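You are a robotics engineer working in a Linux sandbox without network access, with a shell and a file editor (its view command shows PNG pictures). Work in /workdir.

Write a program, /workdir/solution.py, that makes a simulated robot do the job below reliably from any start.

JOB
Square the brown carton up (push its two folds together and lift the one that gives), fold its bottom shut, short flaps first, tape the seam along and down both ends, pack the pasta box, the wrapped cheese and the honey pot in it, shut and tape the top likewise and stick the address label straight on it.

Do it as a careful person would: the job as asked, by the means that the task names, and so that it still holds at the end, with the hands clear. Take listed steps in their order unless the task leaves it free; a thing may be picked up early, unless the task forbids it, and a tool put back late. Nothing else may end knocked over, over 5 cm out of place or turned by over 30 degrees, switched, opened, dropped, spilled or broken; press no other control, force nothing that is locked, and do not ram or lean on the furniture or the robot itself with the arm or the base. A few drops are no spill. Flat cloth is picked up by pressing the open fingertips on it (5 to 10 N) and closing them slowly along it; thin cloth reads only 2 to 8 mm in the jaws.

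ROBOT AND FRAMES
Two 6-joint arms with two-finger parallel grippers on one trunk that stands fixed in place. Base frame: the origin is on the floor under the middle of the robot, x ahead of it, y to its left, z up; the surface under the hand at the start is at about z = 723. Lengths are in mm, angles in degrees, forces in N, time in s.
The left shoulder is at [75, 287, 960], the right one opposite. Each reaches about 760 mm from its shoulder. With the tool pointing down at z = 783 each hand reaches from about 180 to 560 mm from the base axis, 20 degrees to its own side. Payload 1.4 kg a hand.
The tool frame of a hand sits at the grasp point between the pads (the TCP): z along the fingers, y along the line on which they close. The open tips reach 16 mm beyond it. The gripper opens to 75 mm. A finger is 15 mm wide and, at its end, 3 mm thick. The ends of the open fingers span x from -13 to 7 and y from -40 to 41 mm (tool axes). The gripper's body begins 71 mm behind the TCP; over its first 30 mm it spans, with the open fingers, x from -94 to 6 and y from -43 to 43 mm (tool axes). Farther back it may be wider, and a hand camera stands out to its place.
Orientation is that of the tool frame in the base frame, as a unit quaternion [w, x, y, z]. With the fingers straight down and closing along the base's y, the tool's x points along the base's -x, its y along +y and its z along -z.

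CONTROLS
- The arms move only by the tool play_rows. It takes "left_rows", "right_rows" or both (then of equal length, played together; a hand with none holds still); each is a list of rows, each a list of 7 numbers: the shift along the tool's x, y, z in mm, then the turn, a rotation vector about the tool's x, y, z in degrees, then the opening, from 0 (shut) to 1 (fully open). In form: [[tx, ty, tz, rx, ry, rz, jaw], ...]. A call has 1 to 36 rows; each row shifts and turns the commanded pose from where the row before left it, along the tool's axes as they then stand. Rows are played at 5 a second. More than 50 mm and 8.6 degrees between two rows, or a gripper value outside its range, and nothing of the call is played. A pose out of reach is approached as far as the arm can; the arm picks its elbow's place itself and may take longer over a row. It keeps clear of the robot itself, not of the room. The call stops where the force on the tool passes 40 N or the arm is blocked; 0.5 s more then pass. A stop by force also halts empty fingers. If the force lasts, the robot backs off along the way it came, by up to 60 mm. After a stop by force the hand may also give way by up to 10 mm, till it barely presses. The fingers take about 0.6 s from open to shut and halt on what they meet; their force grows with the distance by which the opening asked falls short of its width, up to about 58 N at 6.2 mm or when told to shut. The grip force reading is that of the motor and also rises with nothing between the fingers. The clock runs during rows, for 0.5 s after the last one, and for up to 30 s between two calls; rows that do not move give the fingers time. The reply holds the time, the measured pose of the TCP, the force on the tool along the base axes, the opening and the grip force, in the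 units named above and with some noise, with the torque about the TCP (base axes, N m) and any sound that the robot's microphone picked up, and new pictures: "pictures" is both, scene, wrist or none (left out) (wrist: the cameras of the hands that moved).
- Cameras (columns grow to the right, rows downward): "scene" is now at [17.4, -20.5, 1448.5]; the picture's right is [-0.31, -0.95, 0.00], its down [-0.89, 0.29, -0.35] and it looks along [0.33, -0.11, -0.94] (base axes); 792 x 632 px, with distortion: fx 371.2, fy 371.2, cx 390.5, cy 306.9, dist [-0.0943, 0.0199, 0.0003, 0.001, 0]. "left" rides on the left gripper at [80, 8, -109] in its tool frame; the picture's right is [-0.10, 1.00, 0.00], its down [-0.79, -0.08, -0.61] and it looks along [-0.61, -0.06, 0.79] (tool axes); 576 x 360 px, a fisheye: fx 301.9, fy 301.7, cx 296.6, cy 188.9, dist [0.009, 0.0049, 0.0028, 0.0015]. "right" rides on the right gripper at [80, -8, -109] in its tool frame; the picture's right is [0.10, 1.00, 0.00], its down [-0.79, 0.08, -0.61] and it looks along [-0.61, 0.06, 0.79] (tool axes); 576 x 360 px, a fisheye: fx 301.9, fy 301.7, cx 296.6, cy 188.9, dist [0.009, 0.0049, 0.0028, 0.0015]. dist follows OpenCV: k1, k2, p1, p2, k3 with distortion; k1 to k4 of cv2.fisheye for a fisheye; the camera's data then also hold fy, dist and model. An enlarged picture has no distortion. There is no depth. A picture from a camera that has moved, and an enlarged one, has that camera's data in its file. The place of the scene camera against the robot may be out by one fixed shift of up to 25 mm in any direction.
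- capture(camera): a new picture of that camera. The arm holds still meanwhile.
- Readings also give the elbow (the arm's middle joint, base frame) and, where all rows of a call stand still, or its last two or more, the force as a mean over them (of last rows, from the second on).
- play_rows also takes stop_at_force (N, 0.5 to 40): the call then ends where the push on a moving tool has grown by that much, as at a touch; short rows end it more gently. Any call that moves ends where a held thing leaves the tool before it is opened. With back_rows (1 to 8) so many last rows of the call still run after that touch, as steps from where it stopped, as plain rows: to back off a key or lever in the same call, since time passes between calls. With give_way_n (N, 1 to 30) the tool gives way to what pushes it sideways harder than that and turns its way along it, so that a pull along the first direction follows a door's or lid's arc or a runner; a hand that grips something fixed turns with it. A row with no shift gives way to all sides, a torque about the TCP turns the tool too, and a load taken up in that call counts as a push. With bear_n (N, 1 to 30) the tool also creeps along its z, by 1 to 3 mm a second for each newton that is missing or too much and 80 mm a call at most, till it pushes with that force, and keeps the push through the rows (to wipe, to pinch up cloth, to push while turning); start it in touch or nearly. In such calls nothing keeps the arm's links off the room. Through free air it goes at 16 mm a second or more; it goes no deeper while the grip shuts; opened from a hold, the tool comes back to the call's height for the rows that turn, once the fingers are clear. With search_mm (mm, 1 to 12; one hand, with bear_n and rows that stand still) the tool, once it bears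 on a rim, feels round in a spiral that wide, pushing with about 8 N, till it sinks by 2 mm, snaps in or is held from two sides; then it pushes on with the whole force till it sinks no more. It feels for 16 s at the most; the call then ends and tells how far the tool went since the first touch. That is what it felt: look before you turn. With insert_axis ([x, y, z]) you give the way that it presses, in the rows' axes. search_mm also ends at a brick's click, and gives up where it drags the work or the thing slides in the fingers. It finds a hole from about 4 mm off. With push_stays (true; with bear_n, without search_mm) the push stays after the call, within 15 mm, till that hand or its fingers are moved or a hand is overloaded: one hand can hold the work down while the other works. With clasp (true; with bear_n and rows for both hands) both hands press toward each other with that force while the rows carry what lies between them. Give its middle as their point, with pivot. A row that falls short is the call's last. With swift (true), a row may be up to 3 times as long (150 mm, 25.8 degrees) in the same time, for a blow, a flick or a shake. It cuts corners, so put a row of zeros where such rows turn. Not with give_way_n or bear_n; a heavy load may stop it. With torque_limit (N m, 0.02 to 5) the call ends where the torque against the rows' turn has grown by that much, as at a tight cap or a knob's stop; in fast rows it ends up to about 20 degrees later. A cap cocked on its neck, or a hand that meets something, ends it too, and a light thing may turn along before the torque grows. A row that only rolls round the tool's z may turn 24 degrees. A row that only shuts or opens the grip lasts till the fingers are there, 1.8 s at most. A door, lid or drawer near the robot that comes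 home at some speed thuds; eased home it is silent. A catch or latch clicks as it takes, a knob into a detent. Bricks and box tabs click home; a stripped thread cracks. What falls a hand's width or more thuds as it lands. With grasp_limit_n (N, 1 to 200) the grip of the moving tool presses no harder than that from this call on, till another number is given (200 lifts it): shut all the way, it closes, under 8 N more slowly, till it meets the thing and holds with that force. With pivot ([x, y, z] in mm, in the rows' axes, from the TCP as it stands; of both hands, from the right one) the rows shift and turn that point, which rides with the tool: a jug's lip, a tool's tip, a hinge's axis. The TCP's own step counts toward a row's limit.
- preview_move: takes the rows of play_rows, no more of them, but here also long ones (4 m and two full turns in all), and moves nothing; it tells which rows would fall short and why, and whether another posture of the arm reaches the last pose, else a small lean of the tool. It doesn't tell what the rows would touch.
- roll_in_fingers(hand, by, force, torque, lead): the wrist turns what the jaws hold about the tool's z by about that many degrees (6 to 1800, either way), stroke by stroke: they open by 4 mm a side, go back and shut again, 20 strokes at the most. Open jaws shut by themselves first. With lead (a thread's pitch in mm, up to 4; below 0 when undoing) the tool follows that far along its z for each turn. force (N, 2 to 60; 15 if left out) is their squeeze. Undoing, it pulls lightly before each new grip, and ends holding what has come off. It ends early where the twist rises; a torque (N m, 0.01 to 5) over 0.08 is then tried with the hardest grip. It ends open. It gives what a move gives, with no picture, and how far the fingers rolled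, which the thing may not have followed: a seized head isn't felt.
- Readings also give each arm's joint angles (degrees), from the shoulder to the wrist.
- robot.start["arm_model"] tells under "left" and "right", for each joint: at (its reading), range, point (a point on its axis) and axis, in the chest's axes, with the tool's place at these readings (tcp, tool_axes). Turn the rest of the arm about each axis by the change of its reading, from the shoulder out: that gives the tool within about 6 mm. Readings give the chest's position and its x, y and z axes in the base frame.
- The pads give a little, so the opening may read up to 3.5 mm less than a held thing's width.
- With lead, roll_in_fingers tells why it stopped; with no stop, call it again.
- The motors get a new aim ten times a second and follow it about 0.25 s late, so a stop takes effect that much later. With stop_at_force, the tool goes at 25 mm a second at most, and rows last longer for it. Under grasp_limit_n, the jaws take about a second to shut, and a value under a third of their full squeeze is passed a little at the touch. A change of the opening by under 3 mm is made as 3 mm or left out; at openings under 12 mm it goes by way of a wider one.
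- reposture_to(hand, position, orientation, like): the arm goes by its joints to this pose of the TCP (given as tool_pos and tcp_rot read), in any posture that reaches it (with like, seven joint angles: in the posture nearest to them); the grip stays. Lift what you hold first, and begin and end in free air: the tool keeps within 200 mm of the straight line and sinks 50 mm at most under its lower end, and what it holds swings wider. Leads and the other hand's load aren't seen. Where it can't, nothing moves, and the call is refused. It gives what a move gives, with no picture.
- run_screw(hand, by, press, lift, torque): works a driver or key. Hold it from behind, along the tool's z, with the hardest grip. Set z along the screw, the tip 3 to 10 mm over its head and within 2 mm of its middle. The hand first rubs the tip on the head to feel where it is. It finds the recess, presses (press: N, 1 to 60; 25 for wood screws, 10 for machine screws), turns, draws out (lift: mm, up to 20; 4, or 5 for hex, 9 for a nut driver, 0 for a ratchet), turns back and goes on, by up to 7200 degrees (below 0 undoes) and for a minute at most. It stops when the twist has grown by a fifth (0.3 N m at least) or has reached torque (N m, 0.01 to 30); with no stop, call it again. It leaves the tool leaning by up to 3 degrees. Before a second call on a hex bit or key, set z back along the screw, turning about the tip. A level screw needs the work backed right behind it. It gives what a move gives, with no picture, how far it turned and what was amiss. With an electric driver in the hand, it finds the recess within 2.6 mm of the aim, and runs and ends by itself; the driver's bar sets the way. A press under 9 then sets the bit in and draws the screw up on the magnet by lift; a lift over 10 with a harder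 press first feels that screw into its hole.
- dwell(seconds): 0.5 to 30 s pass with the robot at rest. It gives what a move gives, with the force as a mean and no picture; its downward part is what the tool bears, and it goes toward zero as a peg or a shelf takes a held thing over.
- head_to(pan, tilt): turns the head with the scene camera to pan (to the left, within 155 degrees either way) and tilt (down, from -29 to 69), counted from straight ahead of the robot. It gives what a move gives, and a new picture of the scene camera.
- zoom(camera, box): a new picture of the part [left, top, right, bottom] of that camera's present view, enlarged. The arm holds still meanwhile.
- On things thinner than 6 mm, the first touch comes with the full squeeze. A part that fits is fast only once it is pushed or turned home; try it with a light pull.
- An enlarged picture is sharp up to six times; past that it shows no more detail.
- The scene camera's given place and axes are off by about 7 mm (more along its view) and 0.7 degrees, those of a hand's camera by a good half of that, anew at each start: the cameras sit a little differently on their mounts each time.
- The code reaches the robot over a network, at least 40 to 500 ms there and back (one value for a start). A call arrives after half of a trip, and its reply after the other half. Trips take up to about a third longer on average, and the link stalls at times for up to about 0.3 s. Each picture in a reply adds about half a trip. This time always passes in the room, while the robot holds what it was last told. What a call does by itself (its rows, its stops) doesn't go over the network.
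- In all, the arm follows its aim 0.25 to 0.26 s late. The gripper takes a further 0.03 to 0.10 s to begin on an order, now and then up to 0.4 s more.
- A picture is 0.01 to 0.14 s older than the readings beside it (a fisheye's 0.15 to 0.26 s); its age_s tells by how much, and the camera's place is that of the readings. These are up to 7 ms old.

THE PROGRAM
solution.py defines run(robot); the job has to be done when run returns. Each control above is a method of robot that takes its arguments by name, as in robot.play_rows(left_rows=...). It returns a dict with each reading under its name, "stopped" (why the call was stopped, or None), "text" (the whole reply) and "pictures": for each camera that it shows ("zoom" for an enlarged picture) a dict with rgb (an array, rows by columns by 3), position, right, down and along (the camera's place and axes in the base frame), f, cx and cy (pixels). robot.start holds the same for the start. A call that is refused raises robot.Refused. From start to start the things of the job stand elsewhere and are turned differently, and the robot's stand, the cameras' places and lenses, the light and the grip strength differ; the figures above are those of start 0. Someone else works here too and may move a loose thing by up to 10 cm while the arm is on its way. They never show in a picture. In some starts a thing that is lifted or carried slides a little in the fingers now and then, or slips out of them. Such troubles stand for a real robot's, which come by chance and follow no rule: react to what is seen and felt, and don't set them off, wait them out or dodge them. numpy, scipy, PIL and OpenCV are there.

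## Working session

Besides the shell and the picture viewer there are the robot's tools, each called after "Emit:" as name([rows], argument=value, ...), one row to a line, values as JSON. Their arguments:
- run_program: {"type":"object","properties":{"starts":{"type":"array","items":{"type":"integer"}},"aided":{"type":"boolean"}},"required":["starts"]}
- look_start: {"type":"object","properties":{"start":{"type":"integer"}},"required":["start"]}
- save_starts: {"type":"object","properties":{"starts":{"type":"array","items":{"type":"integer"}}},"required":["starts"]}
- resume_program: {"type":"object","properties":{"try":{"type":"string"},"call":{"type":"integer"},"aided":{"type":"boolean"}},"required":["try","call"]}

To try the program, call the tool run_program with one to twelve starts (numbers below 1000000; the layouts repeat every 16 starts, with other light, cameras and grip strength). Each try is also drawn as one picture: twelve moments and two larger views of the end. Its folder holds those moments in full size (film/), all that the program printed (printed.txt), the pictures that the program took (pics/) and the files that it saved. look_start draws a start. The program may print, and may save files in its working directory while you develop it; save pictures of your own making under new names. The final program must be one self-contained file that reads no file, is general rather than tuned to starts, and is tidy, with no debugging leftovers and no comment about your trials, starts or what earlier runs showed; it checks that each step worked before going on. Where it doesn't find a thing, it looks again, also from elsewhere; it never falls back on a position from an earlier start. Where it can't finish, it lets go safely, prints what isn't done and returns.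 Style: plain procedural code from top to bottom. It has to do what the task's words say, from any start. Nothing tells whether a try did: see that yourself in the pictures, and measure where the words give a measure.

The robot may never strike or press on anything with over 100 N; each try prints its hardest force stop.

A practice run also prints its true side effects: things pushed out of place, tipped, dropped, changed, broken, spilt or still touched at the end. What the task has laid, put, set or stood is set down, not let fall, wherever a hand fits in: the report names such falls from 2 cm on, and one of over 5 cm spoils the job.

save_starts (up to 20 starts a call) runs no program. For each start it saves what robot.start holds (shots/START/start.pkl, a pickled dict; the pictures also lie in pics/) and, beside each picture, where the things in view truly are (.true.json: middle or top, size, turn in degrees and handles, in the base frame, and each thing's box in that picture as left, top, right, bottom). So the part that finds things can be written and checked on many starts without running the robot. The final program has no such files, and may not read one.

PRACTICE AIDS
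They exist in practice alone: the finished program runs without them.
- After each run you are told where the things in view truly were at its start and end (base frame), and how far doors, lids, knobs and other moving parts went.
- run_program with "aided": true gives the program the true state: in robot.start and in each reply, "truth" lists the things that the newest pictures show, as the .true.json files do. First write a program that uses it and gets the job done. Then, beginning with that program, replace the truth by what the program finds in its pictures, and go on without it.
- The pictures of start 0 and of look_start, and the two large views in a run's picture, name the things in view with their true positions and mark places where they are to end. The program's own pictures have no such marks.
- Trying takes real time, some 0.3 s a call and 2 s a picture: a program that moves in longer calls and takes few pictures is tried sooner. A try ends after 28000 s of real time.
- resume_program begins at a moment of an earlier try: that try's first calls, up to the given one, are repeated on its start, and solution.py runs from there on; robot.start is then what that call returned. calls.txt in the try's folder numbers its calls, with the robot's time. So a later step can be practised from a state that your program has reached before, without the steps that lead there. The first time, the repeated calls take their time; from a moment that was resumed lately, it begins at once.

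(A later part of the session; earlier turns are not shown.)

```bash
cd /workdir && cat src/j_tape.py dev/x10.py; cat dev/z_dev.py
```

```text
# ---------------------------------------------------------------- taping

GUN_BALLS = np.array([(x, 0, 29, 19) for x in (-48, -16, 16, 48)] + [(80, -5, 29, 25), (200, -18, 29, 32), (226, -26, 29, 28)]
                     + [(*ROLL + 30 * vec(cos(a), sin(a), 0), 31) for a in range(0, 360, 60)], float)
NEAR_END, WALL_REACH, PLATE_SLANT = -(LENGTH + BOARD) / 2, (LENGTH + BOARD) / 2 + ROLLER_RADIUS, 8
HUB = np.array([(ROLL[0], y, 57) for y in (4, 8, 12, 16)])


def hold_gun(place, axes):
    """Notes the pose that the tape gun has in the right hand."""
    ARM["right"]["load"] = {"name": "tape gun", "weight": 4.5, "middle": place + axes @ vec(95, 12, 29),
                            "balls": carried(GUN_BALLS, place, axes), "pose": (place, axes)}


def hub_tilt(least, most):
    """The gun's tilt about the line of the jaws, from where the hand's camera sees the roll's hub between the fingers.

    The hub is a band that is redder than the roll on either side of it, and lighter than the roll's flank.
    """
    picture, (place, axes), (origin, own) = hand_picture("right"), pose_of("right"), WORLD["grasp"]["pose"]
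    tilts = np.arange(least - 5, most + 7.5, 0.25)
    points = np.array([place + (origin + HUB @ own.T) @ (axes @ turn(Y * tilt)).T for tilt in tilts])
    red, light = (np.convolve(mean_seen(pixel_values(picture, (picture["light"] @ colour)[None], 0, points), 0), np.hanning(13) / 6, "same")
                  for colour in (vec(1, -2, 1), np.ones(3) / 3))
    band = (red - np.maximum(np.roll(red, 13), np.roll(red, -13)) + 0.3 * np.minimum(light - np.roll(light, -22), 0.6))[20:-30]
    #D save('inhand', picture, points[20 + band.argmax()]); print('  inhand', tilts[20 + band.argmax()] + 0.01, '%.2f' % band.max(), read_gap('right'), true_grasp())
    return tilts[20 + band.argmax()] if band.max() > 0.1 else None


def check_gun():
    """Allows for how the gun has slid in the fingers: it turns nose down at first, and then sinks toward their tips.

    Once the handle has partly left the pads, the jaws close a little more.
    """
    if read_gap("right") < 12:
        raise Slip("the tape gun has slipped out of the fingers")
    grasp = WORLD["grasp"]
    narrower = read_gap("right") < grasp["gap"] - 0.25
    tilt = hub_tilt(grasp["tilt"] - 4, grasp["tilt"] + (36 if narrower else 12))
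    slide = 0 if tilt is None else tilt - grasp["tilt"]
    origin, own = (turn(Y * min(slide, 10)) @ part for part in grasp["pose"])
    hold_gun(origin - own[:, 2] * 89 * sin(max(slide - 10, 0)), own)
    if slide > 10 or narrower and (tilt is None or abs(slide) > 3):
        raise Trouble("the tape gun has slid too far in the fingers")


def handle_way(gun):
    """The grasp at the front of the handle; close to the robot the hand stands more upright."""
    return choose([way(gun["place"] + gun["axes"] @ vec(along, 0, 26), pointing("right", pitch, yaw=gun["yaw"]), 55, TCP)
                   for along, pitch in ((40, 30), (42, 26), (44, 22), (45, 18))], lambda grasp: ease("right", [grasp]), 0.5)[0]


def take_gun():
    for _ in range(4):
        gun = find_thing("tape gun")
        travel("right", shifted(handle_way(gun), 65 * Z), rest=1.2)
        gun = confirmed("right", "tape gun")
        if not gun:
            continue
        grasp = handle_way(gun)
        move({"right": [shifted(grasp, 40 * Z), grasp]}, mm=12, rest=0.6)
        settle("right", within=1.5)
        move({"right": [aim("right", jaw=0)]}, grasp_limit_n=200, rest=0.8)
        if abs(read_gap("right") - 22) < 5:
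            place, axes = pose_of("right")
            hold_gun(axes.T @ (gun["place"] - place), axes.T @ gun["axes"])
            found = WORLD["things"].pop("tape gun")
            if norm(found["place"] - WORLD["homes"].setdefault("tape gun", found)["place"]) > 28 and "tape gun" not in WORLD["fallen"]:
                WORLD["homes"]["tape gun"] = found
            WORLD["grasp"] = {"pose": ARM["right"]["load"]["pose"], "gap": read_gap("right")}
            WORLD["grasp"]["tilt"] = hub_tilt(-2, 7) or 2
            move({"right": [aim("right", 10 * Z), above(aim("right"), 130)]}, mm=10, rest=1.2)
            return check_gun()
        move({"right": [aim("right", jaw=60)]}, rest=0.6)
        move({"right": [aim("right", 90 * Z)]})
    raise Trouble("the tape gun is not caught")


def on_top(carton, along, aside=0, up=0):
    return carton["middle"] + carton["axes"] @ vec(along, aside, HEIGHT / 2 + BOARD / 2 + up)


def roller_way(carton, along, up, lean, ahead=0, down=0):
    """The gun with its roller in the plane of the seam, leaning from upright, and pressing ahead and down."""
    seam, across, _ = carton["axes"].T
    gun = np.column_stack([seam * sin(lean) - Z * cos(lean), seam * cos(lean) + Z * sin(lean), -across])
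    origin, own = ARM["right"]["load"]["pose"]
    return way(on_top(carton, along, WORLD["steer"], up), gun @ own.T, 0, origin + own @ ROLLER, seam * ahead - Z * down)


def least_lean(carton, along, up, ahead=0, down=0):
    """How nearly upright the arm can hold the gun there."""
    return choose(range(18, 49, 2), lambda lean: ease("right", [roller_way(carton, along, up, lean, ahead, down)]), 1)[0]


def roller_at(carton):
    """Where the roller is: along the seam, beside it and above the top."""
    return (where("right", aim("right")["at"]) - on_top(carton, 0)) @ carton["axes"]


def roll_to(carton, along, lean, **others):
    """Rolls the gun along the top, and steers against what it has strayed from the seam."""
    move({"right": [roller_way(carton, along, ROLLER_RADIUS, lean, 0, 8)], **others}, mm=5, deg=3)
    WORLD["steer"] = np.clip(WORLD["steer"] - 0.6 * roller_at(carton)[1], -20, 20)
    #D roller('roll', along, lean)


def heard(sound):
    return sum(sound in one for one in LINK["heard"])


def hold_flaps(carton):
    """Presses both long flaps down with the open left fingers, near the carton's near end."""
    def ways(along, pitch):
        return [way(on_top(carton, along, 0, up), pointing("left", pitch, roll, 0, yaw_of(carton)), jaw, vec(7, 0, 16), -newtons * Z)
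                for up, roll, jaw, newtons in ((75, 16, JAW_SPAN, 0), (22, 3, JAW_SPAN, 6), (6, 0, 44, 8), (0, 0, 44, 18))]

    path = ways(*choose([(along, pitch) for along in (-95, -80, -65) for pitch in (30, 22, 38)], lambda c: ease("left", ways(*c)), 4)[0])
    travel("left", path[0])
    settle("left", within=2)
    move({"left": path[1:]}, mm=7, rest=0.4)
    #D tell('hold', off('left'), force('left'), read_gap('left'))


def start_tape(carton):
    """Presses the tape's end low on the far wall, with the gun as upright as the arm reaches, and rolls up to the edge."""
    def upright(out, up, newtons=0):
        return roller_way(carton, WALL_REACH + out, up, least_lean(carton, WALL_REACH + out, up, -newtons), -newtons)

    WORLD["steer"], hold = 0, aim("left")
    travel("right", roller_way(carton, 70, 75, 40), rest=0)
    move({"right": [upright(14, 30)]}, mm=14, deg=4, rest=0.6)
    for newtons, WORLD["steer"] in ((11, 0), (14, 0), (13, 8), (13, -8)):
        check_gun()
        before = heard("rip")
        deepest = min(42, ROLLER_RADIUS / np.tan(np.radians(least_lean(carton, WALL_REACH, -30, -newtons) - PLATE_SLANT)))
        move({"right": [upright(14, 0), upright(12, -deepest)]}, mm=8, deg=3, rest=0.6)
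        settle("right", within=2)
        braced = {**hold, "push": hold["push"] + 0.7 * newtons * carton["axes"][:, 0]}
        for up, part in zip(np.linspace(-deepest, -4, 5), (1, 1, 1, 0.85, 0.7)):
            move({"left": [braced], "right": [upright(0, up, part * newtons)]}, mm=4, deg=3, rest=0.2)
            #D roller('wall', newtons, up, least_lean(carton, WALL_REACH, up, -newtons))
            if roller_at(carton)[2] > -8:
                break
        if heard("rip") > before:
            return
        move({"left": [hold] * 2, "right": [upright(10, -4), upright(14, 30)]}, mm=6)
    raise Trouble("the tape does not take on the carton's end")


def climb_edge(carton):
    """Rolls up over the far edge, and bears down only when the roller is over it."""
    lean, hold = least_lean(carton, WALL_REACH, 12), aim("left")
    for up in (14, 20, 26, 32):
        move({"right": [roller_way(carton, WALL_REACH - 4, up - 4, lean, -5), roller_way(carton, 108, up, lean)]}, mm=4, deg=3, rest=0.4)
        #D roller('edge', up)
        if roller_at(carton)[0] < 118:
            return move({"left": [{**hold, "push": hold["push"] * Z}], "right": [roller_way(carton, 100, ROLLER_RADIUS, lean, 0, 8)]}, mm=4)
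    raise Trouble("the roller does not get over the carton's edge")


def push_under_roller(carton):
    """The left fingertips push the carton ahead under the roller, to where the gun can get down its near end."""
    seam, across, _ = carton["axes"].T
    depth = min(75, on_top(carton, 0)[2] - MAT_Z - 55)
    start = way(on_top(carton, -LENGTH / 2 - BOARD / 2, 0, -depth), pointing("left", 30, 0, -90, yaw_of(carton)), 0)
    travel("left", shifted(start, -16 * seam))
    roll_to(carton, 30, least_lean(carton, 30, ROLLER_RADIUS, 0, 8))
    settle("left", within=2)
    move({"left": [start, shifted(start, push=5 * seam)]}, mm=6)
    ahead = choose([moved(carton, carton["middle"] + seam * (x - carton["middle"][0]) / seam[0], np.eye(3)) for x in (515, 525)],
                   lambda there: ease("right", [roller_way(there, -WALL_REACH, -56, 57, 12)]), 0)[0]
    roll_to(ahead, 0, least_lean(ahead, 0, ROLLER_RADIUS, 0, 8), left=[aim("left", ahead["middle"] - carton["middle"], push=8 * seam + Z)])
    WORLD["carton"] = moved(carton, ahead["middle"] + seam * (seam @ lag("left")), np.eye(3))
    #D print('  pushed', off('left'), force('left'))
    move({"left": [aim("left", -20 * seam, push=0 * Z), aim("left", 60 * Z + 130 * across - 40 * seam, push=0 * Z)]}, mm=15)
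    park("left")
    return track_carton(WORLD["carton"])


def hold_top(carton):
    """Holds the carton down with the left fingers, behind the roller and in line with its push."""
    def pressing(along, pitch, spin):
        return way(on_top(carton, along, 6), pointing("left", pitch, 35, spin, yaw_of(carton)), 0, TIP, -12 * Z)

    room = room_for("left", 0)
    choice, value = choose([(along, pitch, spin) for along in (10, 25, 40) for pitch in (25, 15, 35) for spin in (-45, -70)],
                           lambda c: room(joints_at("left", shifted(pressing(*c), 35 * Z))), 25)
    hold = pressing(*choice)
    travel("left", shifted(hold, 40 * Z, push=0 * Z))
    settle("left", within=2)
    move({"left": [shifted(hold, 3 * Z, push=0 * Z), hold]}, mm=6)
    #D print('  hold top', choice, value, off('left'), force('left'))


def roll_on(carton, along, goal, step):
    """Rolls on, step by step, till the roller has truly come to the goal; gives where it was sent for that."""
    while roller_at(carton)[0] > goal and along > goal - 30:
        along -= step
        roll_to(carton, along, 55)
    return along


def end_tape(carton, along):
    """Rolls off the near edge and down the wall, and tilts the gun till it cuts."""
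    for along in np.arange(roll_on(carton, along, -105, 6) - 7, -165, -5):
        move({"right": [roller_way(carton, along, ROLLER_RADIUS, 55, 0, 4)]}, mm=3, rest=0.2)
        #D roller('corner', along)
        if roller_at(carton)[2] < -6:
            break
    move({"right": [roller_way(carton, -WALL_REACH - 4, -18, 57)]}, mm=4)
    cuts, hold = heard("snap"), aim("left")
    braced = {**hold, "push": hold["push"] - 9 * carton["axes"][:, 0]}
    for up in (-20, -32, -44, -56):
        move({"left": [braced], "right": [roller_way(carton, -WALL_REACH, up, 57, 12)]}, mm=4, rest=0.2)
        #D roller('wall', up)
    for lean in (44, 38, 32, 26):
        move({"right": [roller_way(carton, -WALL_REACH, -58, lean, 10)]}, mm=4, deg=2, rest=0.4)
        #D roller('cut', lean)
        if heard("snap") > cuts:
            break
    move({"left": [hold] * 2, "right": [roller_way(carton, -WALL_REACH - 16, up, 42) for up in (-50, 0)]}, mm=10, deg=4)
    move({"right": [roller_way(carton, -WALL_REACH - 10, 45, 40)]}, mm=15)
    move({"left": [aim("left", 45 * Z, push=0 * Z)]}, mm=12)


def finish_strip(carton, start):
    """Rolls on from a place on the seam to low on the near end."""
    for along in np.arange(-60, start - 10, 35)[::-1]:
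        roll_to(carton, along, np.interp(along, (-60, -25), (52, 44)))
    along, WORLD["laid"] = roll_on(carton, -60, -85, 14), -70
    hold_top(carton)
    check_gun()
    end_tape(track_carton(carton), along)
    WORLD["laid"] = -LENGTH / 2


def lay_strip():
    """Lays one strip from low on the far end over the seam to low on the near end."""
    WORLD["laid"] = np.inf
    hold_flaps(look_at_carton(flaps=(2, 2, 8, 8)))
    carton = track_carton({**WORLD["carton"], "upper": SHUT})
    start_tape(carton)
    climb_edge(carton)
    for along in (78, 55):
        roll_to(carton, along, least_lean(carton, along, ROLLER_RADIUS, 0, 8))
    WORLD["laid"] = 45
    move({"left": [aim("left", 16 * Z, push=0 * Z), aim("left", 22 * Z - 45 * carton["axes"][:, 0], push=0 * Z)]}, mm=12)
    finish_strip(push_under_roller(carton), 0)


def patch_strip(start):
    """Lays a second strip from a place on the seam on."""
    carton, WORLD["steer"] = look_at_carton(flaps=0), 0
    too_near = carton["middle"][0] < 490
    start = max(start, 70) if too_near else start
    travel("right", roller_way(carton, start, 60, 46))
    check_gun()
    move({"right": [roller_way(carton, start, ROLLER_RADIUS + 10, 46)]}, mm=10, rest=0.4)
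    settle("right", within=2)
    move({"right": [roller_way(carton, start, ROLLER_RADIUS, 46, 0, 13)]}, mm=4, rest=0.6)
    if too_near:
        roll_to(carton, 45, 36)
        carton, start = push_under_roller(carton), 0
    finish_strip(carton, start)


def first_bare_spot(carton):
    """How far along the seam the tape is first missing, on the top or down the near end; nothing if it is whole.

    The tape is redder than the card or, where it mirrors the mat, lighter.
    """
    picture = scene_picture(on_top(carton, 0, 0, -20), 190)

    def contrast(along, up):
        rows = [[np.array([on_top(carton, along, s * aside, up) for aside in row]) for row in ((7, 12, 17), (35, 45, 55))] for s in (-1, 1)]
        return max(min(colour_contrast(picture, vec(*colour), *row) for row in rows) for colour in ((1, 0, -1), (1, 0, 0)))

    spots = [(along, 0) for along in range(110, -111, -10)] + [(NEAR_END, -depth) for depth in range(10, 36, 5)]
    #D save('tape', picture); print('  tape', *['%.0f' % (100 * contrast(*spot)) for spot in spots[:23:2] + [(-124, -depth) for depth in range(10, 100, 8)]])
    return next((along for along, up in spots if contrast(along, up) < 0.04), None)


def tape_seam():
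    """Tapes the folded flaps down, and mends the strip till it is whole."""
    mended = None
    for _ in range(4):
        bare = first_bare_spot(WORLD["carton"]) if is_shut(WORLD["carton"]) else LENGTH
        if bare == mended == NEAR_END:
            return print("The tape was laid down the near end twice, but cannot be seen there.")
        if bare is None and "tape gun" not in WORLD["fallen"]:
            return
        take_gun()
        if bare is not None and bare > 70:
            lay_strip()
        elif bare is not None:
            patch_strip(max(bare + 40, -40))
        park("left")
        put_back("right")
        look_at_top()
        mended = bare
    raise Trouble("the tape has not taken all along")

def drop(hand,point):
    travel(hand,point); name=ARM[hand]['load']['name']; move({hand:[aim(hand,jaw=JAW_SPAN)]},rest=1.5); ARM[hand]['load']=None; WORLD['fallen'].add(name)
    move({hand:[drawn_back(aim(hand),40,30)]}); park()
    refresh(); print('dropped',name,{k:v for k,v in TRUTH[NAMES.get(name,name)].items() if k in('centre','yaw','tilt','size','handles','foot_top_z')})
def probe():
    seed=int(WORLD['things']['honey pot']['place'][0]*7); dice=np.random.default_rng(seed); kind=seed%3
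    for name in list(GOODS)+['tape gun']:
      try:
        if name=='tape gun':
            take_gun(); c=carton_at(WORLD['mat']+vec(-20,-120,0),turn(Z*dice.uniform(-10,40))); WORLD['steer']=0
            pt=roller_way(c,20,-100+dice.uniform(0,60),dice.uniform(35,55)); pt['axes']=turn(X*dice.uniform(-10,30))@pt['axes']
            drop('right',pt); continue
        hand=GOODS[name]['hand']
        if not any(pick_up(name) for _ in range(3)): continue
        L=ARM[hand]['load']; L.pop('up'); home=WORLD['homes'][name]['place']; kind+=1
        best=None
        for _ in range(30):
            tilt=[turn(dice.normal(size=3)*15),turn(-X*SIDE[hand]*dice.uniform(60,80)),turn(-Y*dice.uniform(55,80)*(1 if name=='pasta box' else -1))][kind%3]
            pl=home+vec(dice.uniform(0,30),dice.uniform(-20,20),dice.uniform(90,170))
            w=way(pl,turn(Z*dice.uniform(-40,40))@tilt@pointing(hand,GOODS[name]['pitches'][0]),0,TCP); e=ease(hand,[w],obstacles())
            if best is None or e>best[0]: best=(e,w)
            if e>4: break
        drop(hand,best[1])
      except Trouble as t: print('TR',name,t); let_go()
    park(); refresh(); pics={}
    for name in list(GOODS)+['tape gun']:
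        e=TRUTH[NAMES.get(name,name)]; P=vec(*e['centre'])
        for half in (400,110 if name!='tape gun' else 230):
            p=scene_picture(P,half); stash('fallen'+name[:3]+str(half),picture=p,mat=WORLD['mat'])
            if half<400: save(name[:3],p)

# ================================================================ dev hooks
import pickle, time, traceback
np.set_printoptions(precision=1,suppress=True,linewidth=220)
_log=open('log.txt','w')
def _fmt(x): return '%.1f'%x if isinstance(x,(float,np.floating)) else str(x)
def print(*a): _log.write(' '.join(map(_fmt,a)).replace('np.float64','').replace('array','')+'\n'); _log.flush()
TRUTH={}; NCALL=[0]; SHOTS=[0]
_call=call
def call(name,**k):
    try: r=_call(name,**k)
    except Trouble as e: print('  REFUSED',NCALL[0],str(e)[:200]); raise
    NCALL[0]+=1
    for e in r.get('truth') or []: TRUTH[e['name'].replace('brown carton ','')]=e
    t=[l for l in r['text'].split('\n') if not l.startswith(('clock','stops so','left_','right_','chest','head','pictures','left joints','right joints','truth','heard: rip'))]
    if name=='play_rows' and t and 'as much as was asked' not in t[0]: print('  TEXT',NCALL[0],' | '.join(t)[:160])
    return r
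def T(n,k='centre'): return vec(*TRUTH[n][k])
def refresh(): call('capture',camera='scene')
def angles():
    g=lambda k:f"{TRUTH[k]['now']:.0f}" if k in TRUTH else '?'
    return 'wall '+g('left wall')+' B '+' '.join(g(f'{a} bottom flap') for a in('left','right','front','back'))+' T '+' '.join(g(f'{a} top flap') for a in('left','right','front','back'))
def true_carton():
    try:
        P=[T(f'{k} {e} flap','pivot') for k in('front','back') for e in('bottom','top')]; a=T('front bottom flap','axis')
        return '%s yaw %.0f'%(np.mean(P,0).round(),wrapped(heading(a),180))
    except KeyError: return '?'
def tell(tag,*a):
    if TRUTH: refresh()
    print(' ',tag,'#%d'%NCALL[0],*a,'|',true_carton(),angles())
def force(h): return vec(*LINK['reading'][h+'_ft_force']).round()
def off(h): return (where(h,aim(h)['at'])-aim(h)['place']).round()
def save(name,pic,pts=None,solids=()):
    im=(255*(np.clip(np.exp(pic['light'])-12,0,255)/255)**0.8).astype(np.uint8)[:,:,::-1].copy()
    if pts is not None:
        for u,v in project(pic,pts[in_view(pic,pts,solids)]): cv2.circle(im,(int(u*8),int(v*8)),9,(0,255,255),-1,cv2.LINE_AA,3)
    cv2.imwrite('s%03d_%s.jpg'%(NCALL[0],name.replace(' ','')),im)
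def shot(name,place=None,half=260):
    save(name,scene_picture(place if place is not None else WORLD['carton']['middle'] if WORLD['carton'] else WORLD['mat'],half))
def stash(name,**d):
    if 'picture' in d: d['picture']={k:v for k,v in d['picture'].items() if k not in('light','slopes')}
    pickle.dump(dict(d,truth=dict(TRUTH),call=NCALL[0]),open('d%03d_%s.pkl'%(NCALL[0],name.replace(' ','')),'wb'))
def mark(name):
    call('dwell',seconds=0.5)
    W={k:({a:b for a,b in v.items() if a not in('light','slopes')} if k=='view' else v) for k,v in WORLD.items()}
    pickle.dump(dict(ARM=ARM,WORLD=W,heard=LINK['heard'],T=TRUTH,n=NCALL[0],name=name,clock=LINK['reading']['clock']),open(f'mark_{name}.pkl','wb'))
    print('MARK',name,NCALL[0],'t',round(LINK['reading']['clock']),time.strftime('%H:%M'))
def run(robot):
    begin(robot); steps=[s for s in STEPS]
    names=[s[1].__name__ for s in steps]; names[5]='tape_bottom'; names[9]='tape_top'; first=0
    if STATES:
        seen={e['name'].replace('brown carton ',''):e for e in robot.start.get('truth') or []}
        STATE=min(STATES,key=lambda s:abs(s['clock']-robot.start['clock'])+sum(norm(vec(*e['centre'])-vec(*s['T'][n]['centre'])) for n,e in seen.items() if 'centre' in e and 'centre' in s['T'].get(n,{})))
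        print('FROM',STATE['name'],STATE['n'])
        for h in SIDE: ARM[h].update(STATE['ARM'][h])
        WORLD.update(STATE['WORLD']); LINK['heard']=STATE['heard']; TRUTH.update(STATE['T']); NCALL[0]=STATE['n']
        if STATE['name'] in names: first=names.index(STATE['name'])+1
    todo=[(n,globals()[n]) for n in PLAN] if PLAN else list(zip(names,[s[1] for s in steps]))[first:]
    try:
        for name,step in todo:
            if not carry_out(name,step): print('FAILED',name,NCALL[0]); break
            mark(name)
            if name==LAST: break
        else: print('END')
    except Exception: print('CRASH',traceback.format_exc()[-700:])
    if not KEEP_HEAD: call('head_to',pan=150,tilt=0)
NAMES={'tape gun':'red tape gun','label':'address label'}
def seen_thing(name,t,n=1):
    e=TRUTH.get(NAMES.get(name,name)); d='?'
    if e: d='%s %.0f'%((t['place']-vec(*(e['handles'][0] if 'gun' in name else e['centre'])))[:2].round(),wrapped(t['yaw']-e['yaw']-(90 if name=='label' else 0),180)*(name!='honey pot'))
    print('  saw',name[:7],n,t['place'][:2].round(),round(t['yaw']),'err',d,'%.2f %.2f'%(t['share'],t['colour']),t['count'])
def seen_carton(picture,guess,c,near,far,shear,flaps):
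    e=carton_edges(c,bent_creases(c)); save('carton',picture,e[0],e[2]); stash('carton',picture=picture,guess=guess,found=c,shear=shear,flaps=flaps)
    print('  carton #%d'%NCALL[0],c['middle'].round(),'yaw %.0f sh %.0f'%(yaw_of(c),c['shear']),c['upper'].round(),'%.2f %.2f c%.2f'%(near['share'],far['share'],credit(picture,{**c,'share':1})),'|',true_carton(),angles())
def true_grasp():
    if 'red tape gun' not in TRUTH: return ''
    refresh(); e=TRUTH['red tape gun']; p,R=pose_of('right'); a,b=vec(*e['handles'][0]),vec(*e['centre'])
    return 'true',R.T@(a-p),R.T@(b-a)
def in_carton(name):
    try:
        P=[T(f'{k} {e} flap','pivot') for k in('front','back') for e in('bottom','top')]; yaw=wrapped(heading(T('front bottom flap','axis')),180); e=TRUTH[name]
        return 'true',((vec(*e['centre'])-np.mean(P,0))@turn(Z*yaw)).round(),round(wrapped(e['yaw']-yaw,180)),e.get('tilt')
    except KeyError: return '?'

def roller(tag,*a):
    c=WORLD['carton']; t='?'
    if TRUTH:
        refresh(); e=TRUTH['red tape gun']; H=vec(*e['handles'][0]); d=unit(vec(*e['centre'])-H); G=pose_of('right')[1]@ARM['right']['load']['pose'][1]
        G=Rotation.from_rotvec(np.cross(G@unit(vec(93.4,17.5,0)),d)).as_matrix()@G; R=H+G@vec(235,-34,0)
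        P=[T(f'{k} {e} flap','pivot') for k in('front','back') for e in('bottom','top')]; yaw=wrapped(heading(T('front bottom flap','axis')),180)
        t=((R-np.mean(P,0))@turn(Z*yaw)-53*Z).round()
    print(' ',tag,'#%d'%NCALL[0],*a,'read',roller_at(c).round(),'true',t,'rip',heard('rip'),heard('snap'),'|',true_carton(),angles()[5:])

def far_end():
    c=WORLD['carton']; P=on_top(c,124,0,-25); best=None
    for d in (150,120):
      for az in (30,45,60):
        for el in (20,35,50):
          for sp in range(-180,180,30):
            v=turn(Z*(yaw_of(c)+az))@vec(cos(el),0,sin(el))
            for tilt in (0,25):
              w=way(P+v*d,frame(-v,Z)@turn(Z*sp)@turn(Y*(38-tilt)),0,vec(80,8,-109)); e=ease('left',[w],obstacles())
              if e>6 and (best is None or (cos(az)*cos(el),e)>best[0]): best=((cos(az)*cos(el),e),w)
    if best: travel('left',best[1],rest=1); save('far',hand_picture('left')); park()
def lab(tag):
    e='?'
    if TRUTH: refresh(); e=TRUTH['address label']; e=in_carton('address label'),e['foot_top_z']
    print(' ',tag,'#%d'%NCALL[0],e,'gap',read_gap('left'),read_gap('right'),off('left'),off('right'),force('right')); shot(tag,where('left')+40*X,110)
def held(name,tag):
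    if not TRUTH: return
    h=GOODS[name]['hand']; pic=hand_picture(h); refresh(); e=TRUTH[name]; p,R=pose_of(h); L=ARM[h]['load']
    save(tag,pic); stash(tag+name[:3],picture=pic,rgb=(np.exp(pic['light'])-12).clip(0,255).astype(np.uint8),load=L,pose=(p,R))
    print('  held',tag,'#%d'%NCALL[0],'in hand',(R.T@(vec(*e['centre'])-p)).round(),'model',L['middle'].round(),'tilt',e.get('tilt'),off(h),read_gap(h),in_carton(name))
def troubled(step,e):
    print('RETRY',step.__name__,NCALL[0],str(e)[:110])
    try: tell('fail',off('left'),off('right'),force('left'),force('right')); shot('fail')
    except Exception: pass
```

```bash
cd /workdir && ls runs | sed 's/_start.*//' | sort -u | tr '\n' ' ' | cut -c1-600; echo; grep -H -E "lost its hold|slipped out|slid too far" runs/*/log.txt runs/*/printed.txt 2>/dev/null | cut -c1-170 | tail -50; ls runs/111_start80; cat dev/mk.py | head -60
```

```text
002 003 004 005 006 007 008 009 010 011 012 013 014 015 016 017 018 019 020 021 022 023 024 025 026 027 028 029 030 031 032 033 034 035 036 037 038 039 040 041 042 043 044 045 046 047 048 049 050 051 052 053 054 055 056 057 058 059 060 061 062 063 064 065 066 067 068 069 070 071 072 073 074 075 076 077 078 079 080 081 082 083 084 085 086 087 088 089 090 091 092 093 094 095 096 097 098 099 100 101 102 103 104 105 106 107 108 109 110 111 113 

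runs/101_start7/log.txt:FAILED turn_over 324 the left hand has lost its hold
runs/102_start12/log.txt:RETRY tape_seam 579 the right hand has lost its hold
runs/102_start12/log.txt:Trouble while tape_top: the right hand has lost its hold.
runs/102_start27/log.txt:RETRY tape_seam 718 the right hand has lost its hold
runs/102_start27/log.txt:Trouble while tape_bottom: the right hand has lost its hold.
runs/104_start32/log.txt:RETRY tape_seam 475 the tape gun has slid too far in the fingers
runs/104_start32/log.txt:Trouble while tape_bottom: the tape gun has slid too far in the fingers.
runs/104_start32/log.txt:RETRY pack 759 the left hand has lost its hold
runs/104_start32/log.txt:Trouble while pack: the left hand has lost its hold.
runs/104_start32/log.txt:RETRY tape_seam 925 the right hand has lost its hold
runs/104_start32/log.txt:Trouble while tape_top: the right hand has lost its hold.
runs/104_start38/log.txt:RETRY tape_seam 275 the right hand has lost its hold
runs/104_start38/log.txt:Trouble while tape_bottom: the right hand has lost its hold.
runs/104_start44/log.txt:RETRY tape_seam 192 the tape gun has slid too far in the fingers
runs/104_start44/log.txt:Trouble while tape_bottom: the tape gun has slid too far in the fingers.
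runs/109_start67/log.txt:RETRY pack 479 the right hand has lost its hold
runs/109_start67/log.txt:Trouble while pack: the right hand has lost its hold.
runs/113_start2/log.txt:TR tape gun the right hand has lost its hold
runs/113_start5/log.txt:TR wrapped cheese the left hand has lost its hold
runs/113_start8/log.txt:TR pasta box the left hand has lost its hold
runs/111_start80/printed.txt:Trouble while packing it: the left hand has lost its hold.
runs/111_start80/printed.txt:Trouble while packing it: the right hand has lost its hold.
runs/111_start90/printed.txt:Trouble while taping its top: the tape gun has slid too far in the fingers.
runs/111_start90/printed.txt:Trouble while taping its top: the tape gun has slid too far in the fingers.
runs/111_start90/printed.txt:Trouble while taping its top: the tape gun has slid too far in the fingers.
runs/111_start90/printed.txt:Trouble while taping its top: the tape gun has slid too far in the fingers.
runs/111_start90/printed.txt:Trouble while taping its top: the tape gun has slid too far in the fingers.
calls.txt
film
film.png
pics
printed.txt
solution.py
#!/usr/bin/env python3
"mk.py [final] [last=step] [from=try:mark] [plan=a,b] [with=file]: builds solution.py"
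import sys,glob,pickle,base64,re
o=dict(a.split('=') if '=' in a else (a,1) for a in sys.argv[1:])
src=''.join(open(f).read().rstrip('\n')+'\n\n\n' for f in sorted(glob.glob('/workdir/src/[a-y]_*.py'))).rstrip('\n')+'\n'
if 'final' in o: out=re.sub(r'(?m)^ *#D .*\n','',src)
else:
    out=src.replace('#D ','')+open('/workdir/dev/z_dev.py').read()
    for w in filter(None,o.get('with','').split(',')): out+=open('/workdir/dev/%s.py'%w).read()
    st='None'
    if 'from' in o:
        st=''
        for one in o['from'].split(','):
            t,m=one.split(':'); f=glob.glob(f'/workdir/runs/{t}/mark_{m}.pkl')[0]; raw=open(f,'rb').read(); print(f.split('/')[3],'call',pickle.loads(raw)['n'])
            st+=f'pickle.loads(__import__("base64").b64decode({base64.b64encode(raw)!r})),'
    out+=f"\nSTATES={st}\nLAST={o.get('last')!r}\nPLAN={o['plan'].split(',') if 'plan' in o else None!r}\nKEEP_HEAD={'head' in o}\n"
compile(out,'solution.py','exec'); open('/workdir/solution.py','w').write(out)
```

```bash
cd /workdir && cat src/e_carton.py src/m_top.py src/n_label.py; cat dev/n20.py dev/new.py | cut -c1-220
```

```text
# ---------------------------------------------------------------- the carton

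LENGTH, WIDTH, HEIGHT, FLAP, BOARD, TAPE = 244.0, 164.0, 102.0, 80.5, 4.0, 48.0
FAR, NEAR, LEFT, RIGHT = range(4)
SHUT, AJAR = vec(92, 92, 90, 90), vec(92, 92, 52, 52)
ON_SIDE, ON_END = np.column_stack([Y, Z, X]), np.column_stack([-Z, Y, X])


def carton_at(place, axes, upper=(0, 0, 0, 0), lower=(0, 0, 0, 0), shear=0.0):
    """A carton that rests on the mat. Its own x runs along the seam and its z along the tube.

    Flaps are listed as far, near (the short ones), left and right; 0 is upright and 90 shut.
    """
    carton = {"middle": vec(*place[:2], 0), "axes": axes, "shear": shear, "upper": vec(*upper), "lower": vec(*lower)}
    lowest = min(middle[2] - np.abs(own[2]) @ half for middle, own, half in boards(carton).values())
    carton["middle"][2] = MAT_Z - lowest
    return carton


def yaw_of(carton):
    """The heading of the seam; of a lying carton, that of the tube."""
    return heading(carton["axes"][:, 2 if is_lying(carton) else 0])


def is_lying(carton):
    return carton["axes"][2, 2] < 0.7


def is_shut(carton):
    return carton["upper"].min() > 85


def wall(carton, side):
    """A wall's middle, its inward normal, its direction and its half length."""
    along, across, _ = carton["axes"].T
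    slant = sin(carton["shear"]) * along + cos(carton["shear"]) * across
    s = 1 if side in (FAR, LEFT) else -1
    if side in (FAR, NEAR):
        normal = cos(carton["shear"]) * along - sin(carton["shear"]) * across
        return carton["middle"] + s * LENGTH / 2 * along, -s * normal, slant, WIDTH / 2
    return carton["middle"] + s * WIDTH / 2 * slant, -s * across, along, LENGTH / 2


def hinge(carton, side, end=1):
    """The middle of a flap's crease; end is 1 for the upper flaps and -1 for the lower."""
    return wall(carton, side)[0] + end * carton["axes"][:, 2] * (HEIGHT / 2 - (4 if side in (FAR, NEAR) else 0))


def boards(carton):
    """The walls and flaps as solids, under (side, 0) and (side, end)."""
    solids, up = {}, carton["axes"][:, 2]
    for side in range(4):
        middle, inward, along, half = wall(carton, side)
        solids[side, 0] = middle, np.column_stack([up, along, inward]), vec(HEIGHT / 2 - (4 if side in (FAR, NEAR) else 0), half, BOARD / 2)
        for end, angle in ((1, carton["upper"][side]), (-1, carton["lower"][side])):
            out, face = end * up * cos(angle) + inward * sin(angle), inward * cos(angle) - end * up * sin(angle)
            solids[side, end] = (hinge(carton, side, end) + out * FLAP / 2, np.column_stack([out, along, face]),
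                                 vec(FLAP / 2, half - 5, BOARD / 2))
    return solids


# Edge points in a board's own axes, as parts of its half sizes, with the axis that each edge runs along.
FLAP_RIM = [(x, y, 0) for x in np.linspace(-0.7, 0.85, 7) for y in (-1, 1)]
FLAP_EDGES = {count: np.array(FLAP_RIM + [(1, y, 1) for y in np.linspace(-0.93, 0.93, count)]) for count in (15, 22)}
CREASE_EDGES = {count: np.array([(-1, y, 1) for y in np.linspace(-0.93, 0.93, count)]) for count in (15, 22)}
CORNER_EDGES = np.array([(x, y * 1.008, 0) for x in np.linspace(-0.85, 0.85, 9) for y in (-1, 1)])


def board_edges(solid, marks):
    middle, axes, half = solid
    return middle + (marks[:, :2] * half[:2]) @ axes[:, :2].T, axes.T[marks[:, 2].astype(int)]


def shut_edges(carton, end):
    """The outline of a shut top or bottom, and the edges of the tape on the top as far as it is laid."""
    a, b, z = (LENGTH + BOARD) / 2, (WIDTH + BOARD) / 2, end * HEIGHT / 2
    edges = [((-a, s * b, z), (a, s * b, z)) for s in (-1, 1)] + [((s * a, -b, z - 3 * end), (s * a, b, z - 3 * end)) for s in (-1, 1)]
    if end == 1 and not is_lying(carton):
        edges += [((7 - a, s * 28, z + 2), (7 - a, s * 78, z + 2)) for s in (-1, 1)]
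        edges += [((WORLD["laid"], s * TAPE / 2, z + 2.5), (a, s * TAPE / 2, z + 2.5)) for s in (-1, 1) if WORLD["laid"] < a]
    axes = np.column_stack([carton["axes"][:, 0], wall(carton, FAR)[2], carton["axes"][:, 2]])
    points, tangents = lines(edges, 10)
    return carton["middle"] + points @ axes.T, tangents @ axes.T


def carton_edges(carton, bent):
    """Edge points, tangents and solids of the carton. Only the creases listed as bent show as edges."""
    solids, shut = boards(carton), [end for end in (-1, 1) if ("shut", end) in bent]
    edges = [shut_edges(carton, end) for end in shut]
    for (side, end), solid in solids.items():
        count = 15 if side in (FAR, NEAR) else 22
        if end and end not in shut:
            edges += [board_edges(solid, FLAP_EDGES[count])] + [board_edges(solid, CREASE_EDGES[count])] * ((side, end) in bent)
        if not end and side in (LEFT, RIGHT):
            edges.append(board_edges(solid, CORNER_EDGES))
    return np.vstack([e[0] for e in edges]), np.vstack([e[1] for e in edges]), list(solids.values())


def bent_creases(carton):
    ends = {1: carton["upper"], -1: carton["lower"]}
    return ([(side, end) for end in ends for side in range(4) if abs(ends[end][side]) > 25]
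            + [("shut", end) for end in ends if ends[end].min() > 85])


def varied(carton, x, y, yaw=0, shear=0, upper=0):
    return carton_at(vec(x, y), turn(Z * yaw) @ carton["axes"], carton["upper"] + upper, carton["lower"], carton["shear"] + shear)


def moved(carton, place, axes):
    """The carton at another place, turned by the given axes."""
    return carton_at(place, axes @ carton["axes"], carton["upper"], carton["lower"], carton["shear"])


def best_flap_angle(picture, maps, carton, side, usual, leeway):
    """The angle at which an upper flap's edges are seen best; seen edge on, they cannot be told from its crease."""
    marks, scores = FLAP_EDGES[15 if side in (FAR, NEAR) else 22], {}
    for angle in np.arange(usual - 2.5 * leeway, usual + 2.5 * leeway, 2.0):
        upper = carton["upper"].copy()
        upper[side] = angle
        solids = boards({**carton, "upper": upper})
        points, tangents = board_edges(solids[side, 1], marks)
        seen = in_view(picture, points, solids.values())
        clear = pixel_values(picture, maps, direction_of(normals_in(picture, points, tangents)[1]), points)
        middle, axes, _ = solids[side, 1]
        facing = min(1, 0.3 + 3 * abs(unit(middle - picture["eye"]) @ axes[:, 2]))
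        scores[angle] = facing * (clear[seen] - 0.3).sum() - 0.7 * ((angle - usual) / leeway) ** 2
    return max(scores, key=scores.get)


def locate_carton(picture, guess, reach=30, swing=10, shear=0.3, flaps=4):
    """Fits the carton to a picture, from a guess; the other arguments tell how far that may be off.

    A lying carton shows its lower flaps and its whole height, so these get some slack, too.
    """
    def model(values):
        carton, (rise, *lower) = varied(guess, *values[:4], values[4:8]), values[8:] if slack else np.zeros(5)
        return carton_edges({**carton, "middle": carton["middle"] + rise * Z, "lower": carton["lower"] + lower}, bent)

    flaps, bent, found = np.broadcast_to(flaps, 4) + 0.1, bent_creases(guess), []
    maps, slack = edge_maps(picture, 2), [3] * 5 * int(is_lying(guess))
    yaws = np.arange(-(swing // 2.5), swing // 2.5 + 1) * 2.5
    for spot in search(picture, lambda *v: carton_edges(varied(guess, *v), bent), guess["middle"], reach, yaws, max(5, reach / 24), count=2):
        values = vec(*spot, *np.zeros(5 + len(slack)))
        for spread in (vec(5, 5, 2, shear, *np.minimum(flaps, 8), *slack), vec(2, 2, 1, min(shear, 2), *np.minimum(flaps, 3), *slack)):
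            result = fit(picture, model, values, spread, 60)
            values = result["values"]
            carton = varied(guess, *values[:4], values[4:8])
            for side in np.flatnonzero((flaps > 5) & (spread[0] > 2)):
                carton["upper"][side] = best_flap_angle(picture, maps, carton, side, guess["upper"][side], flaps[side])
                values[4 + side] = carton["upper"][side] - guess["upper"][side]
        found.append({**carton, "share": result["share"], "count": result["count"]})
    return max(found, key=lambda carton: carton["share"])


# ---------------------------------------------------------------- shutting the top

def fold_near_flap():
    """The near flap has room in front of the goods to be folded far in, so that it stays down."""
    def finger(hand, side, angle):
        radius = np.interp(angle, (-20, 25, 60, 120, 150), (64, 58, 60, 58, 54))
        axes = pointing(hand, np.interp(angle, (110, 155), (14, 8)), 8, 0, yaw_of(WORLD["carton"]))
        return flap_way(WORLD["carton"], side, angle, radius, axes, np.interp(angle, (-10, 40), (0, 4)))

    for _ in range(3):
        before = WORLD["carton"]["upper"]
        crease({"right": NEAR}, finger, 158, 22)
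        if look_at_carton({**WORLD["carton"], "upper": vec(before[FAR], 90, *before[2:])}, flaps=(5, 35, 6, 6))["upper"][NEAR] > 82:
            return
    raise Trouble("the near flap does not stay down")


def top_finger(hand, side, angle):
    if side != FAR:
        return long_finger(hand, side, angle)
    axes = pointing(hand, np.interp(angle, (-10, 90), (42, 18)), np.interp(angle, (20, 80), (22, 10)), 0, yaw_of(WORLD["carton"]))
    return flap_way(WORLD["carton"], side, angle, np.interp(angle, (-20, 40), (70, 58)), axes, np.interp(angle, (-10, 40), (0, 4)), -33)


def fold_top():
    """The goods keep the far flap from being folded far in, so one hand holds it down till a long flap lies on it."""
    if WORLD["carton"]["upper"][NEAR] < 82:
        fold_near_flap()
    for _ in range(3):
        reach_flaps({"right": FAR, "left": LEFT}, top_finger)
        fold_flaps({"right": FAR}, top_finger, 96)
        wait(8)
        fold_flaps({"left": LEFT}, top_finger, 90)
        move({"right": [aim("right", 25 * Z, push=0 * Z), shifted(top_finger("right", FAR, 30), 60 * Z - 50 * X, push=0 * Z)]}, mm=15)
        crease({"right": RIGHT}, top_finger, 90, 18)
        leave_flaps({"left": LEFT}, top_finger)
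        if look_at_carton({**WORLD["carton"], "upper": vec(88, 92, 52, 52)}, flaps=(8, 3, 22, 22))["upper"][2:].min() > 42:
            return
    raise Trouble("the top flaps do not fold")
# ---------------------------------------------------------------- the label

LABEL_ASIDE, LABEL_GRIP = 38, -41


def label_way(place, axes, pitch, swing, jaw=0):
    """The left fingertips at a place, nearly level and one above the other, for a label that has these axes."""
    return way(place, axes @ pointing("left", pitch, 0, -90, swing), jaw)


def laying_ways(carton, pitch, swing):
    """The label's free end comes down first, and the rest is laid toward the robot."""
    return [label_way(on_top(carton, LABEL_GRIP + ahead, LABEL_ASIDE, up), carton["axes"], pitch, swing)
            for ahead, up in ((24, 95), (21, 58), (10, 36), (3, 19), (0, 6))]


def take_label():
    """Pinches the end of the label that juts from the feeder and peels it off; gives the hand's pitch and swing."""
    def pinch(label, pitch, swing):
        return label_way(label["place"] + label["axes"] @ vec(LABEL_GRIP, 0, 74), label["axes"], pitch, swing, 44)

    def worth(choice):
        solids = surroundings(but="label") + carton_solids() + obstacles()[:1]
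        return min(ease("left", [drawn_back(pinch(label, *choice), *back) for back in ((0, 0), (50, 0), (50, 70))], solids),
                   ease("left", laying_ways(WORLD["carton"], *choice)))

    for _ in range(4):
        label = find_thing("label")
        choice = choose([(pitch, swing) for swing in (0, -6, 6, -12, 12, -18, 18, -24, 24) for pitch in (68, 62)], worth, 8)[0]
        travel("left", drawn_back(pinch(label, *choice), 50), rest=1)
        now = locate_again(close_picture("label", label), "label", label, 15)
        #D print('  label', choice, '%.2f %.2f' % (now['share'], now['colour']), now['count'], now['place'] - label['place'])
        if now["count"] < 20 or now["share"] > 0.4 and norm(now["place"] - label["place"]) < 6:
            for back in (30, 10):
                move({"left": [drawn_back(pinch(label, *choice), back)]}, mm=8, rest=0.6)
                settle("left", within=1.5)
            move({"left": [pinch(label, *choice)]}, mm=8, rest=1)
            move({"left": [aim("left", jaw=0)]}, grasp_limit_n=20, rest=1)
            #D lab('shut')
            move({"left": [aim("left", up * Z - back * label["axes"][:, 0]) for back, up in ((3, 15), (10, 35), (25, 60), (45, 95))]}, mm=6)
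            balls = np.array([(x, 30, z, 24) for x in (-20, 20) for z in (50, 90)], float)
            ARM["left"]["load"] = {"name": "label", "weight": 0, "middle": TIP, "balls": balls, "stance": choice}
            return choice
    raise Trouble("the label is not caught")


def lay_label(choice):
    travel("left", laying_ways(WORLD["carton"], *choice)[0])
    path = laying_ways(track_carton(WORLD["carton"]), *choice)
    move({"left": path[:1]}, rest=0.6)
    settle("left", within=1.5)
    move({"left": path[1:]}, mm=5, rest=0.4)
    ARM["left"]["load"]["balls"] = np.zeros((0, 4))
    #D lab('lay')


def smooth_label():
    """Presses the label's far end down, draws the left finger out from under its near end, and strokes it flat."""
    carton, left_arm = WORLD["carton"], body_balls("left", read_joints("left"), 0)

    def finger(stance, along, aside=0, up=0, newtons=7):
        axes = pointing("right", *stance, yaw_of(carton))
        return way(on_top(carton, along, LABEL_ASIDE + aside, up), axes, 0, TIP + vec(8, 3, 0) * np.tanh(-4 * axes[2]), -newtons * Z * (up == 0))

    def worth(stance):
        strokes = [finger(stance, along, aside, up) for along in (-52, 52) for aside in (-25, 25) for up in (0, 40)]
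        pressing = [body_balls("right", joints_at("right", finger(stance, along)), 0) for along in (46, 24)]
        return min(ease("right", strokes), ease("right", strokes, surroundings()) + 5, gap_to_balls(np.vstack(pressing), left_arm) / 5)

    stance, value = choose([(pitch, roll, spin) for spin in (-90, -80) for roll in (50, 43) for pitch in (20, 16, 24, 12)], worth, 6)
    #D print('  stance', stance, value)
    travel("right", finger(stance, 46, 0, 40))
    settle("right", within=2)
    move({"right": [finger(stance, 46, 0, 3), finger(stance, 46), finger(stance, 26)]}, mm=5, rest=0.4)
    #D lab('press')
    move({"left": [aim("left", jaw=10)]}, rest=0.8)
    ARM["left"]["load"] = None
    WORLD["placed"].append("label")
    move({"left": [aim("left", -45 * carton["axes"][:, 0])]}, mm=5)
    move({"left": [drawn_back(aim("left"), 40, 40)]})
    park("left")
    move({"right": [finger(stance, -54), finger(stance, -54, 0, 20)]}, mm=6)
    for aside, start, end in ((25, 50, -54), (-25, 50, -54), (0, 10, 54)):
        move({"right": [finger(stance, start, aside, 20), finger(stance, start, aside, 3)]}, mm=14)
        move({"right": [finger(stance, start, aside), finger(stance, end, aside), finger(stance, end, aside, 20)]}, mm=7)
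    move({"right": [aim("right", 50 * Z)]})


def label_askew():
    """By how many degrees the label on the carton is askew; nothing if none is seen there."""
    carton = look_at_carton(flaps=0)
    spot = on_top(carton, 0, LABEL_ASIDE)
    label = locate(scene_picture(spot, 170), "stuck label", spot, 44, yaw_of(carton) + np.arange(-20, 21, 4), 4, spot[2])
    #D print('  stuck', (label['place'] - spot) @ carton['axes'], label['yaw'] - yaw_of(carton), '%.2f %.2f' % (label['share'], label['colour'])); lab('done'); shot('end', spot, 190)
    return abs(label["yaw"] - yaw_of(carton)) if label["colour"] > 0.4 and label["share"] > 0.4 else None


def stick_label():
    for _ in range(4):
        askew = label_askew() if "label" in WORLD["placed"] else None
        if askew is not None:
            if askew > 5:
                print(f"The label is on, but askew by {askew:.0f} degrees.")
            return
        lay_label(ARM["left"]["load"]["stance"] if ARM["left"]["load"] else take_label())
        smooth_label()
    raise Trouble("the label is not on the carton")
exec(open('/workdir/dev/new.py').read())
def load(f):
    d=pickle.load(open(f,'rb')); run=os.path.dirname(f)
    # the zoom that belongs to it: same focal length and centre
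    for z in sorted(glob.glob(run+'/pics/*zoom.png')):
        c=json.load(open(z[:-4]+'.json'))
        if abs(c['f']-d['picture']['focal'][0])<1e-3 and abs(c['cx']-d['picture']['centre'][0])<1e-3 and abs(c['cy']-d['picture']['centre'][1])<1e-3: last=z
    parked(); p=picture_from(raw(last)); d['picture']={**p,**d['picture']}; return d
def tc(d):
    TR=d['truth']; P=[vec(*TR[f'{k} {e} flap']['pivot']) for k in('front','back') for e in('bottom','top')]
    return np.mean(P,0),wrapped(heading(vec(*TR['front bottom flap']['axis'])),180)
def met(pic,e,size=700):
    pts,tan,sol=e; seen=in_view(pic,pts,sol); px,nm=normals_in(pic,pts[seen],tan[seen]); o,cl=edge_peaks(pic,px,nm,4,3); w=(cl*np.exp(-.5*(o/1.3)**2)).max(1)
    lo,hi=px.min(0)-20,px.max(0)+20; c=(lo+hi)/2; s=size/(hi-lo).max()
    im=cv2.warpAffine(rgb_of(pic),np.array([[s,0,size/2-s*c[0]],[0,s,size/2-s*c[1]]]),(size,size),flags=cv2.INTER_CUBIC)
    for (u,v),x in zip((px-c)*s+size/2,w): cv2.circle(im,(int(u*8),int(v*8)),14,(int(255*(1-x)),int(255*x),0),-1,cv2.LINE_AA,3)
    return im
if __name__=='__main__':
    ims=[]
    for f in sys.argv[1:]:
        d=load('/workdir/runs/'+f); c=d['found']; print(f,c['middle'],yaw_of(c),c['share'],tc(d))
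        ims.append(met(d['picture'],carton_edges(c,bent_creases(c))))
    sheet(ims,2)
"offline: loads the new sources"
import glob,json,pickle,sys,time,os
for _f in sorted(glob.glob('/workdir/src/[a-y]_*.py')): exec(compile(open(_f).read(),_f,'exec'))
np.set_printoptions(precision=1,suppress=True,linewidth=220)
def raw(f):
    c=json.load(open(f[:-4]+'.json')); c['rgb']=cv2.imread(f)[:,:,::-1].copy(); return c
def blank():
    for h in SIDE: ARM[h].update(errors=np.zeros(17),trim=np.zeros(6),load=None)
    WORLD['scene']=(np.eye(3),np.zeros(3))
def set_reading(**poses):
    r=LINK['reading']=LINK['reading'] or {}
    for h,(p,R,g) in poses.items():
        x,y,z,w=Rotation.from_matrix(R).as_quat(); r.update({h+'_tool_pos':list(p),h+'_tcp_rot':[w,x,y,z],h+'_finger_gap':g})
def parked(): set_reading(**{h:(vec(330,520*s,1010),pointing(h,10,yaw=35*s),75) for h,s in SIDE.items()})
def rgb_of(pic): return (255*(np.clip(np.exp(pic['light'])-12,0,255)/255)**0.7).astype(np.uint8)
def overlay(pic,pts,solids=(),size=400,pad=30,mark=True):
    seen=in_view(pic,pts,solids); uv=project(pic,pts); ok=uv[seen] if seen.sum()>3 else uv; lo,hi=ok.min(0)-pad,ok.max(0)+pad; c=(lo+hi)/2; s=size/(hi-lo).max()
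    im=cv2.warpAffine(rgb_of(pic),np.array([[s,0,size/2-s*c[0]],[0,s,size/2-s*c[1]]]),(size,size),flags=cv2.INTER_AREA)
    for u,v in (uv[seen]-c)*s+size/2:
        if mark: cv2.circle(im,(int(u*8),int(v*8)),8,(255,255,0),-1,cv2.LINE_AA,3)
    return im
def sheet(ims,cols=4,labels=None):
    for i,l in enumerate(labels or []): cv2.putText(ims[i],str(l),(3,13),0,0.45,(0,255,255))
    ims=list(ims)+[ims[0]*0]*(-len(ims)%cols)
    cv2.imwrite('/workdir/pics/m.png',np.vstack([np.hstack(ims[i:i+cols]) for i in range(0,len(ims),cols)])[:,:,::-1])
MATS={0:(360,-115),1:(410,-65),2:(510,35),3:(510,85),4:(410,-65),5:(410,-15),6:(410,-15),7:(410,-15),8:(510,35),9:(510,85),10:(460,-15),11:(410,85),12:(510,-15),13:(460,-15),14:(410,-15),15:(410,35)}
def layout(st): return pickle.load(open(f'/workdir/runs/06{4+st//8}_start{st}/D.pkl','rb'))['truth']
def true_flat(TR):
    g=lambda k:vec(*TR[k]['pivot']); yaw=heading(g('back top flap')+g('back bottom flap')-g('left top flap')-g('left bottom flap'))+90; v=turn(Z*yaw)@Y
    C=((g('back top flap')+g('back bottom flap'))/2+vec(*TR['back wall']['centre']))/2+v*80; D=((g('left top flap')+g('left bottom flap'))/2+vec(*TR['left wall']['centre']))/2-v*120
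    return vec(*((C+D)/2)[:2],MAT_Z),yaw
blank()
NAMES={'pasta box':'pasta box','wrapped cheese':'wrapped cheese','honey pot':'honey pot','tape gun':'red tape gun','label':'address label'}
def true_things(TR):
    o={}
    for n,t in NAMES.items():
        e=TR[t]; P=vec(*(e['handles'][0] if 'gun' in n else e['centre'])[:2],720); yaw=e['yaw']+(90 if n=='label' else 0); A=turn(Z*yaw)
        o[n]=dict(place=P,axes=A,yaw=yaw,solids=placed(n,P,A)[2],share=0.8,colour=0.8,count=99)
    return o
```

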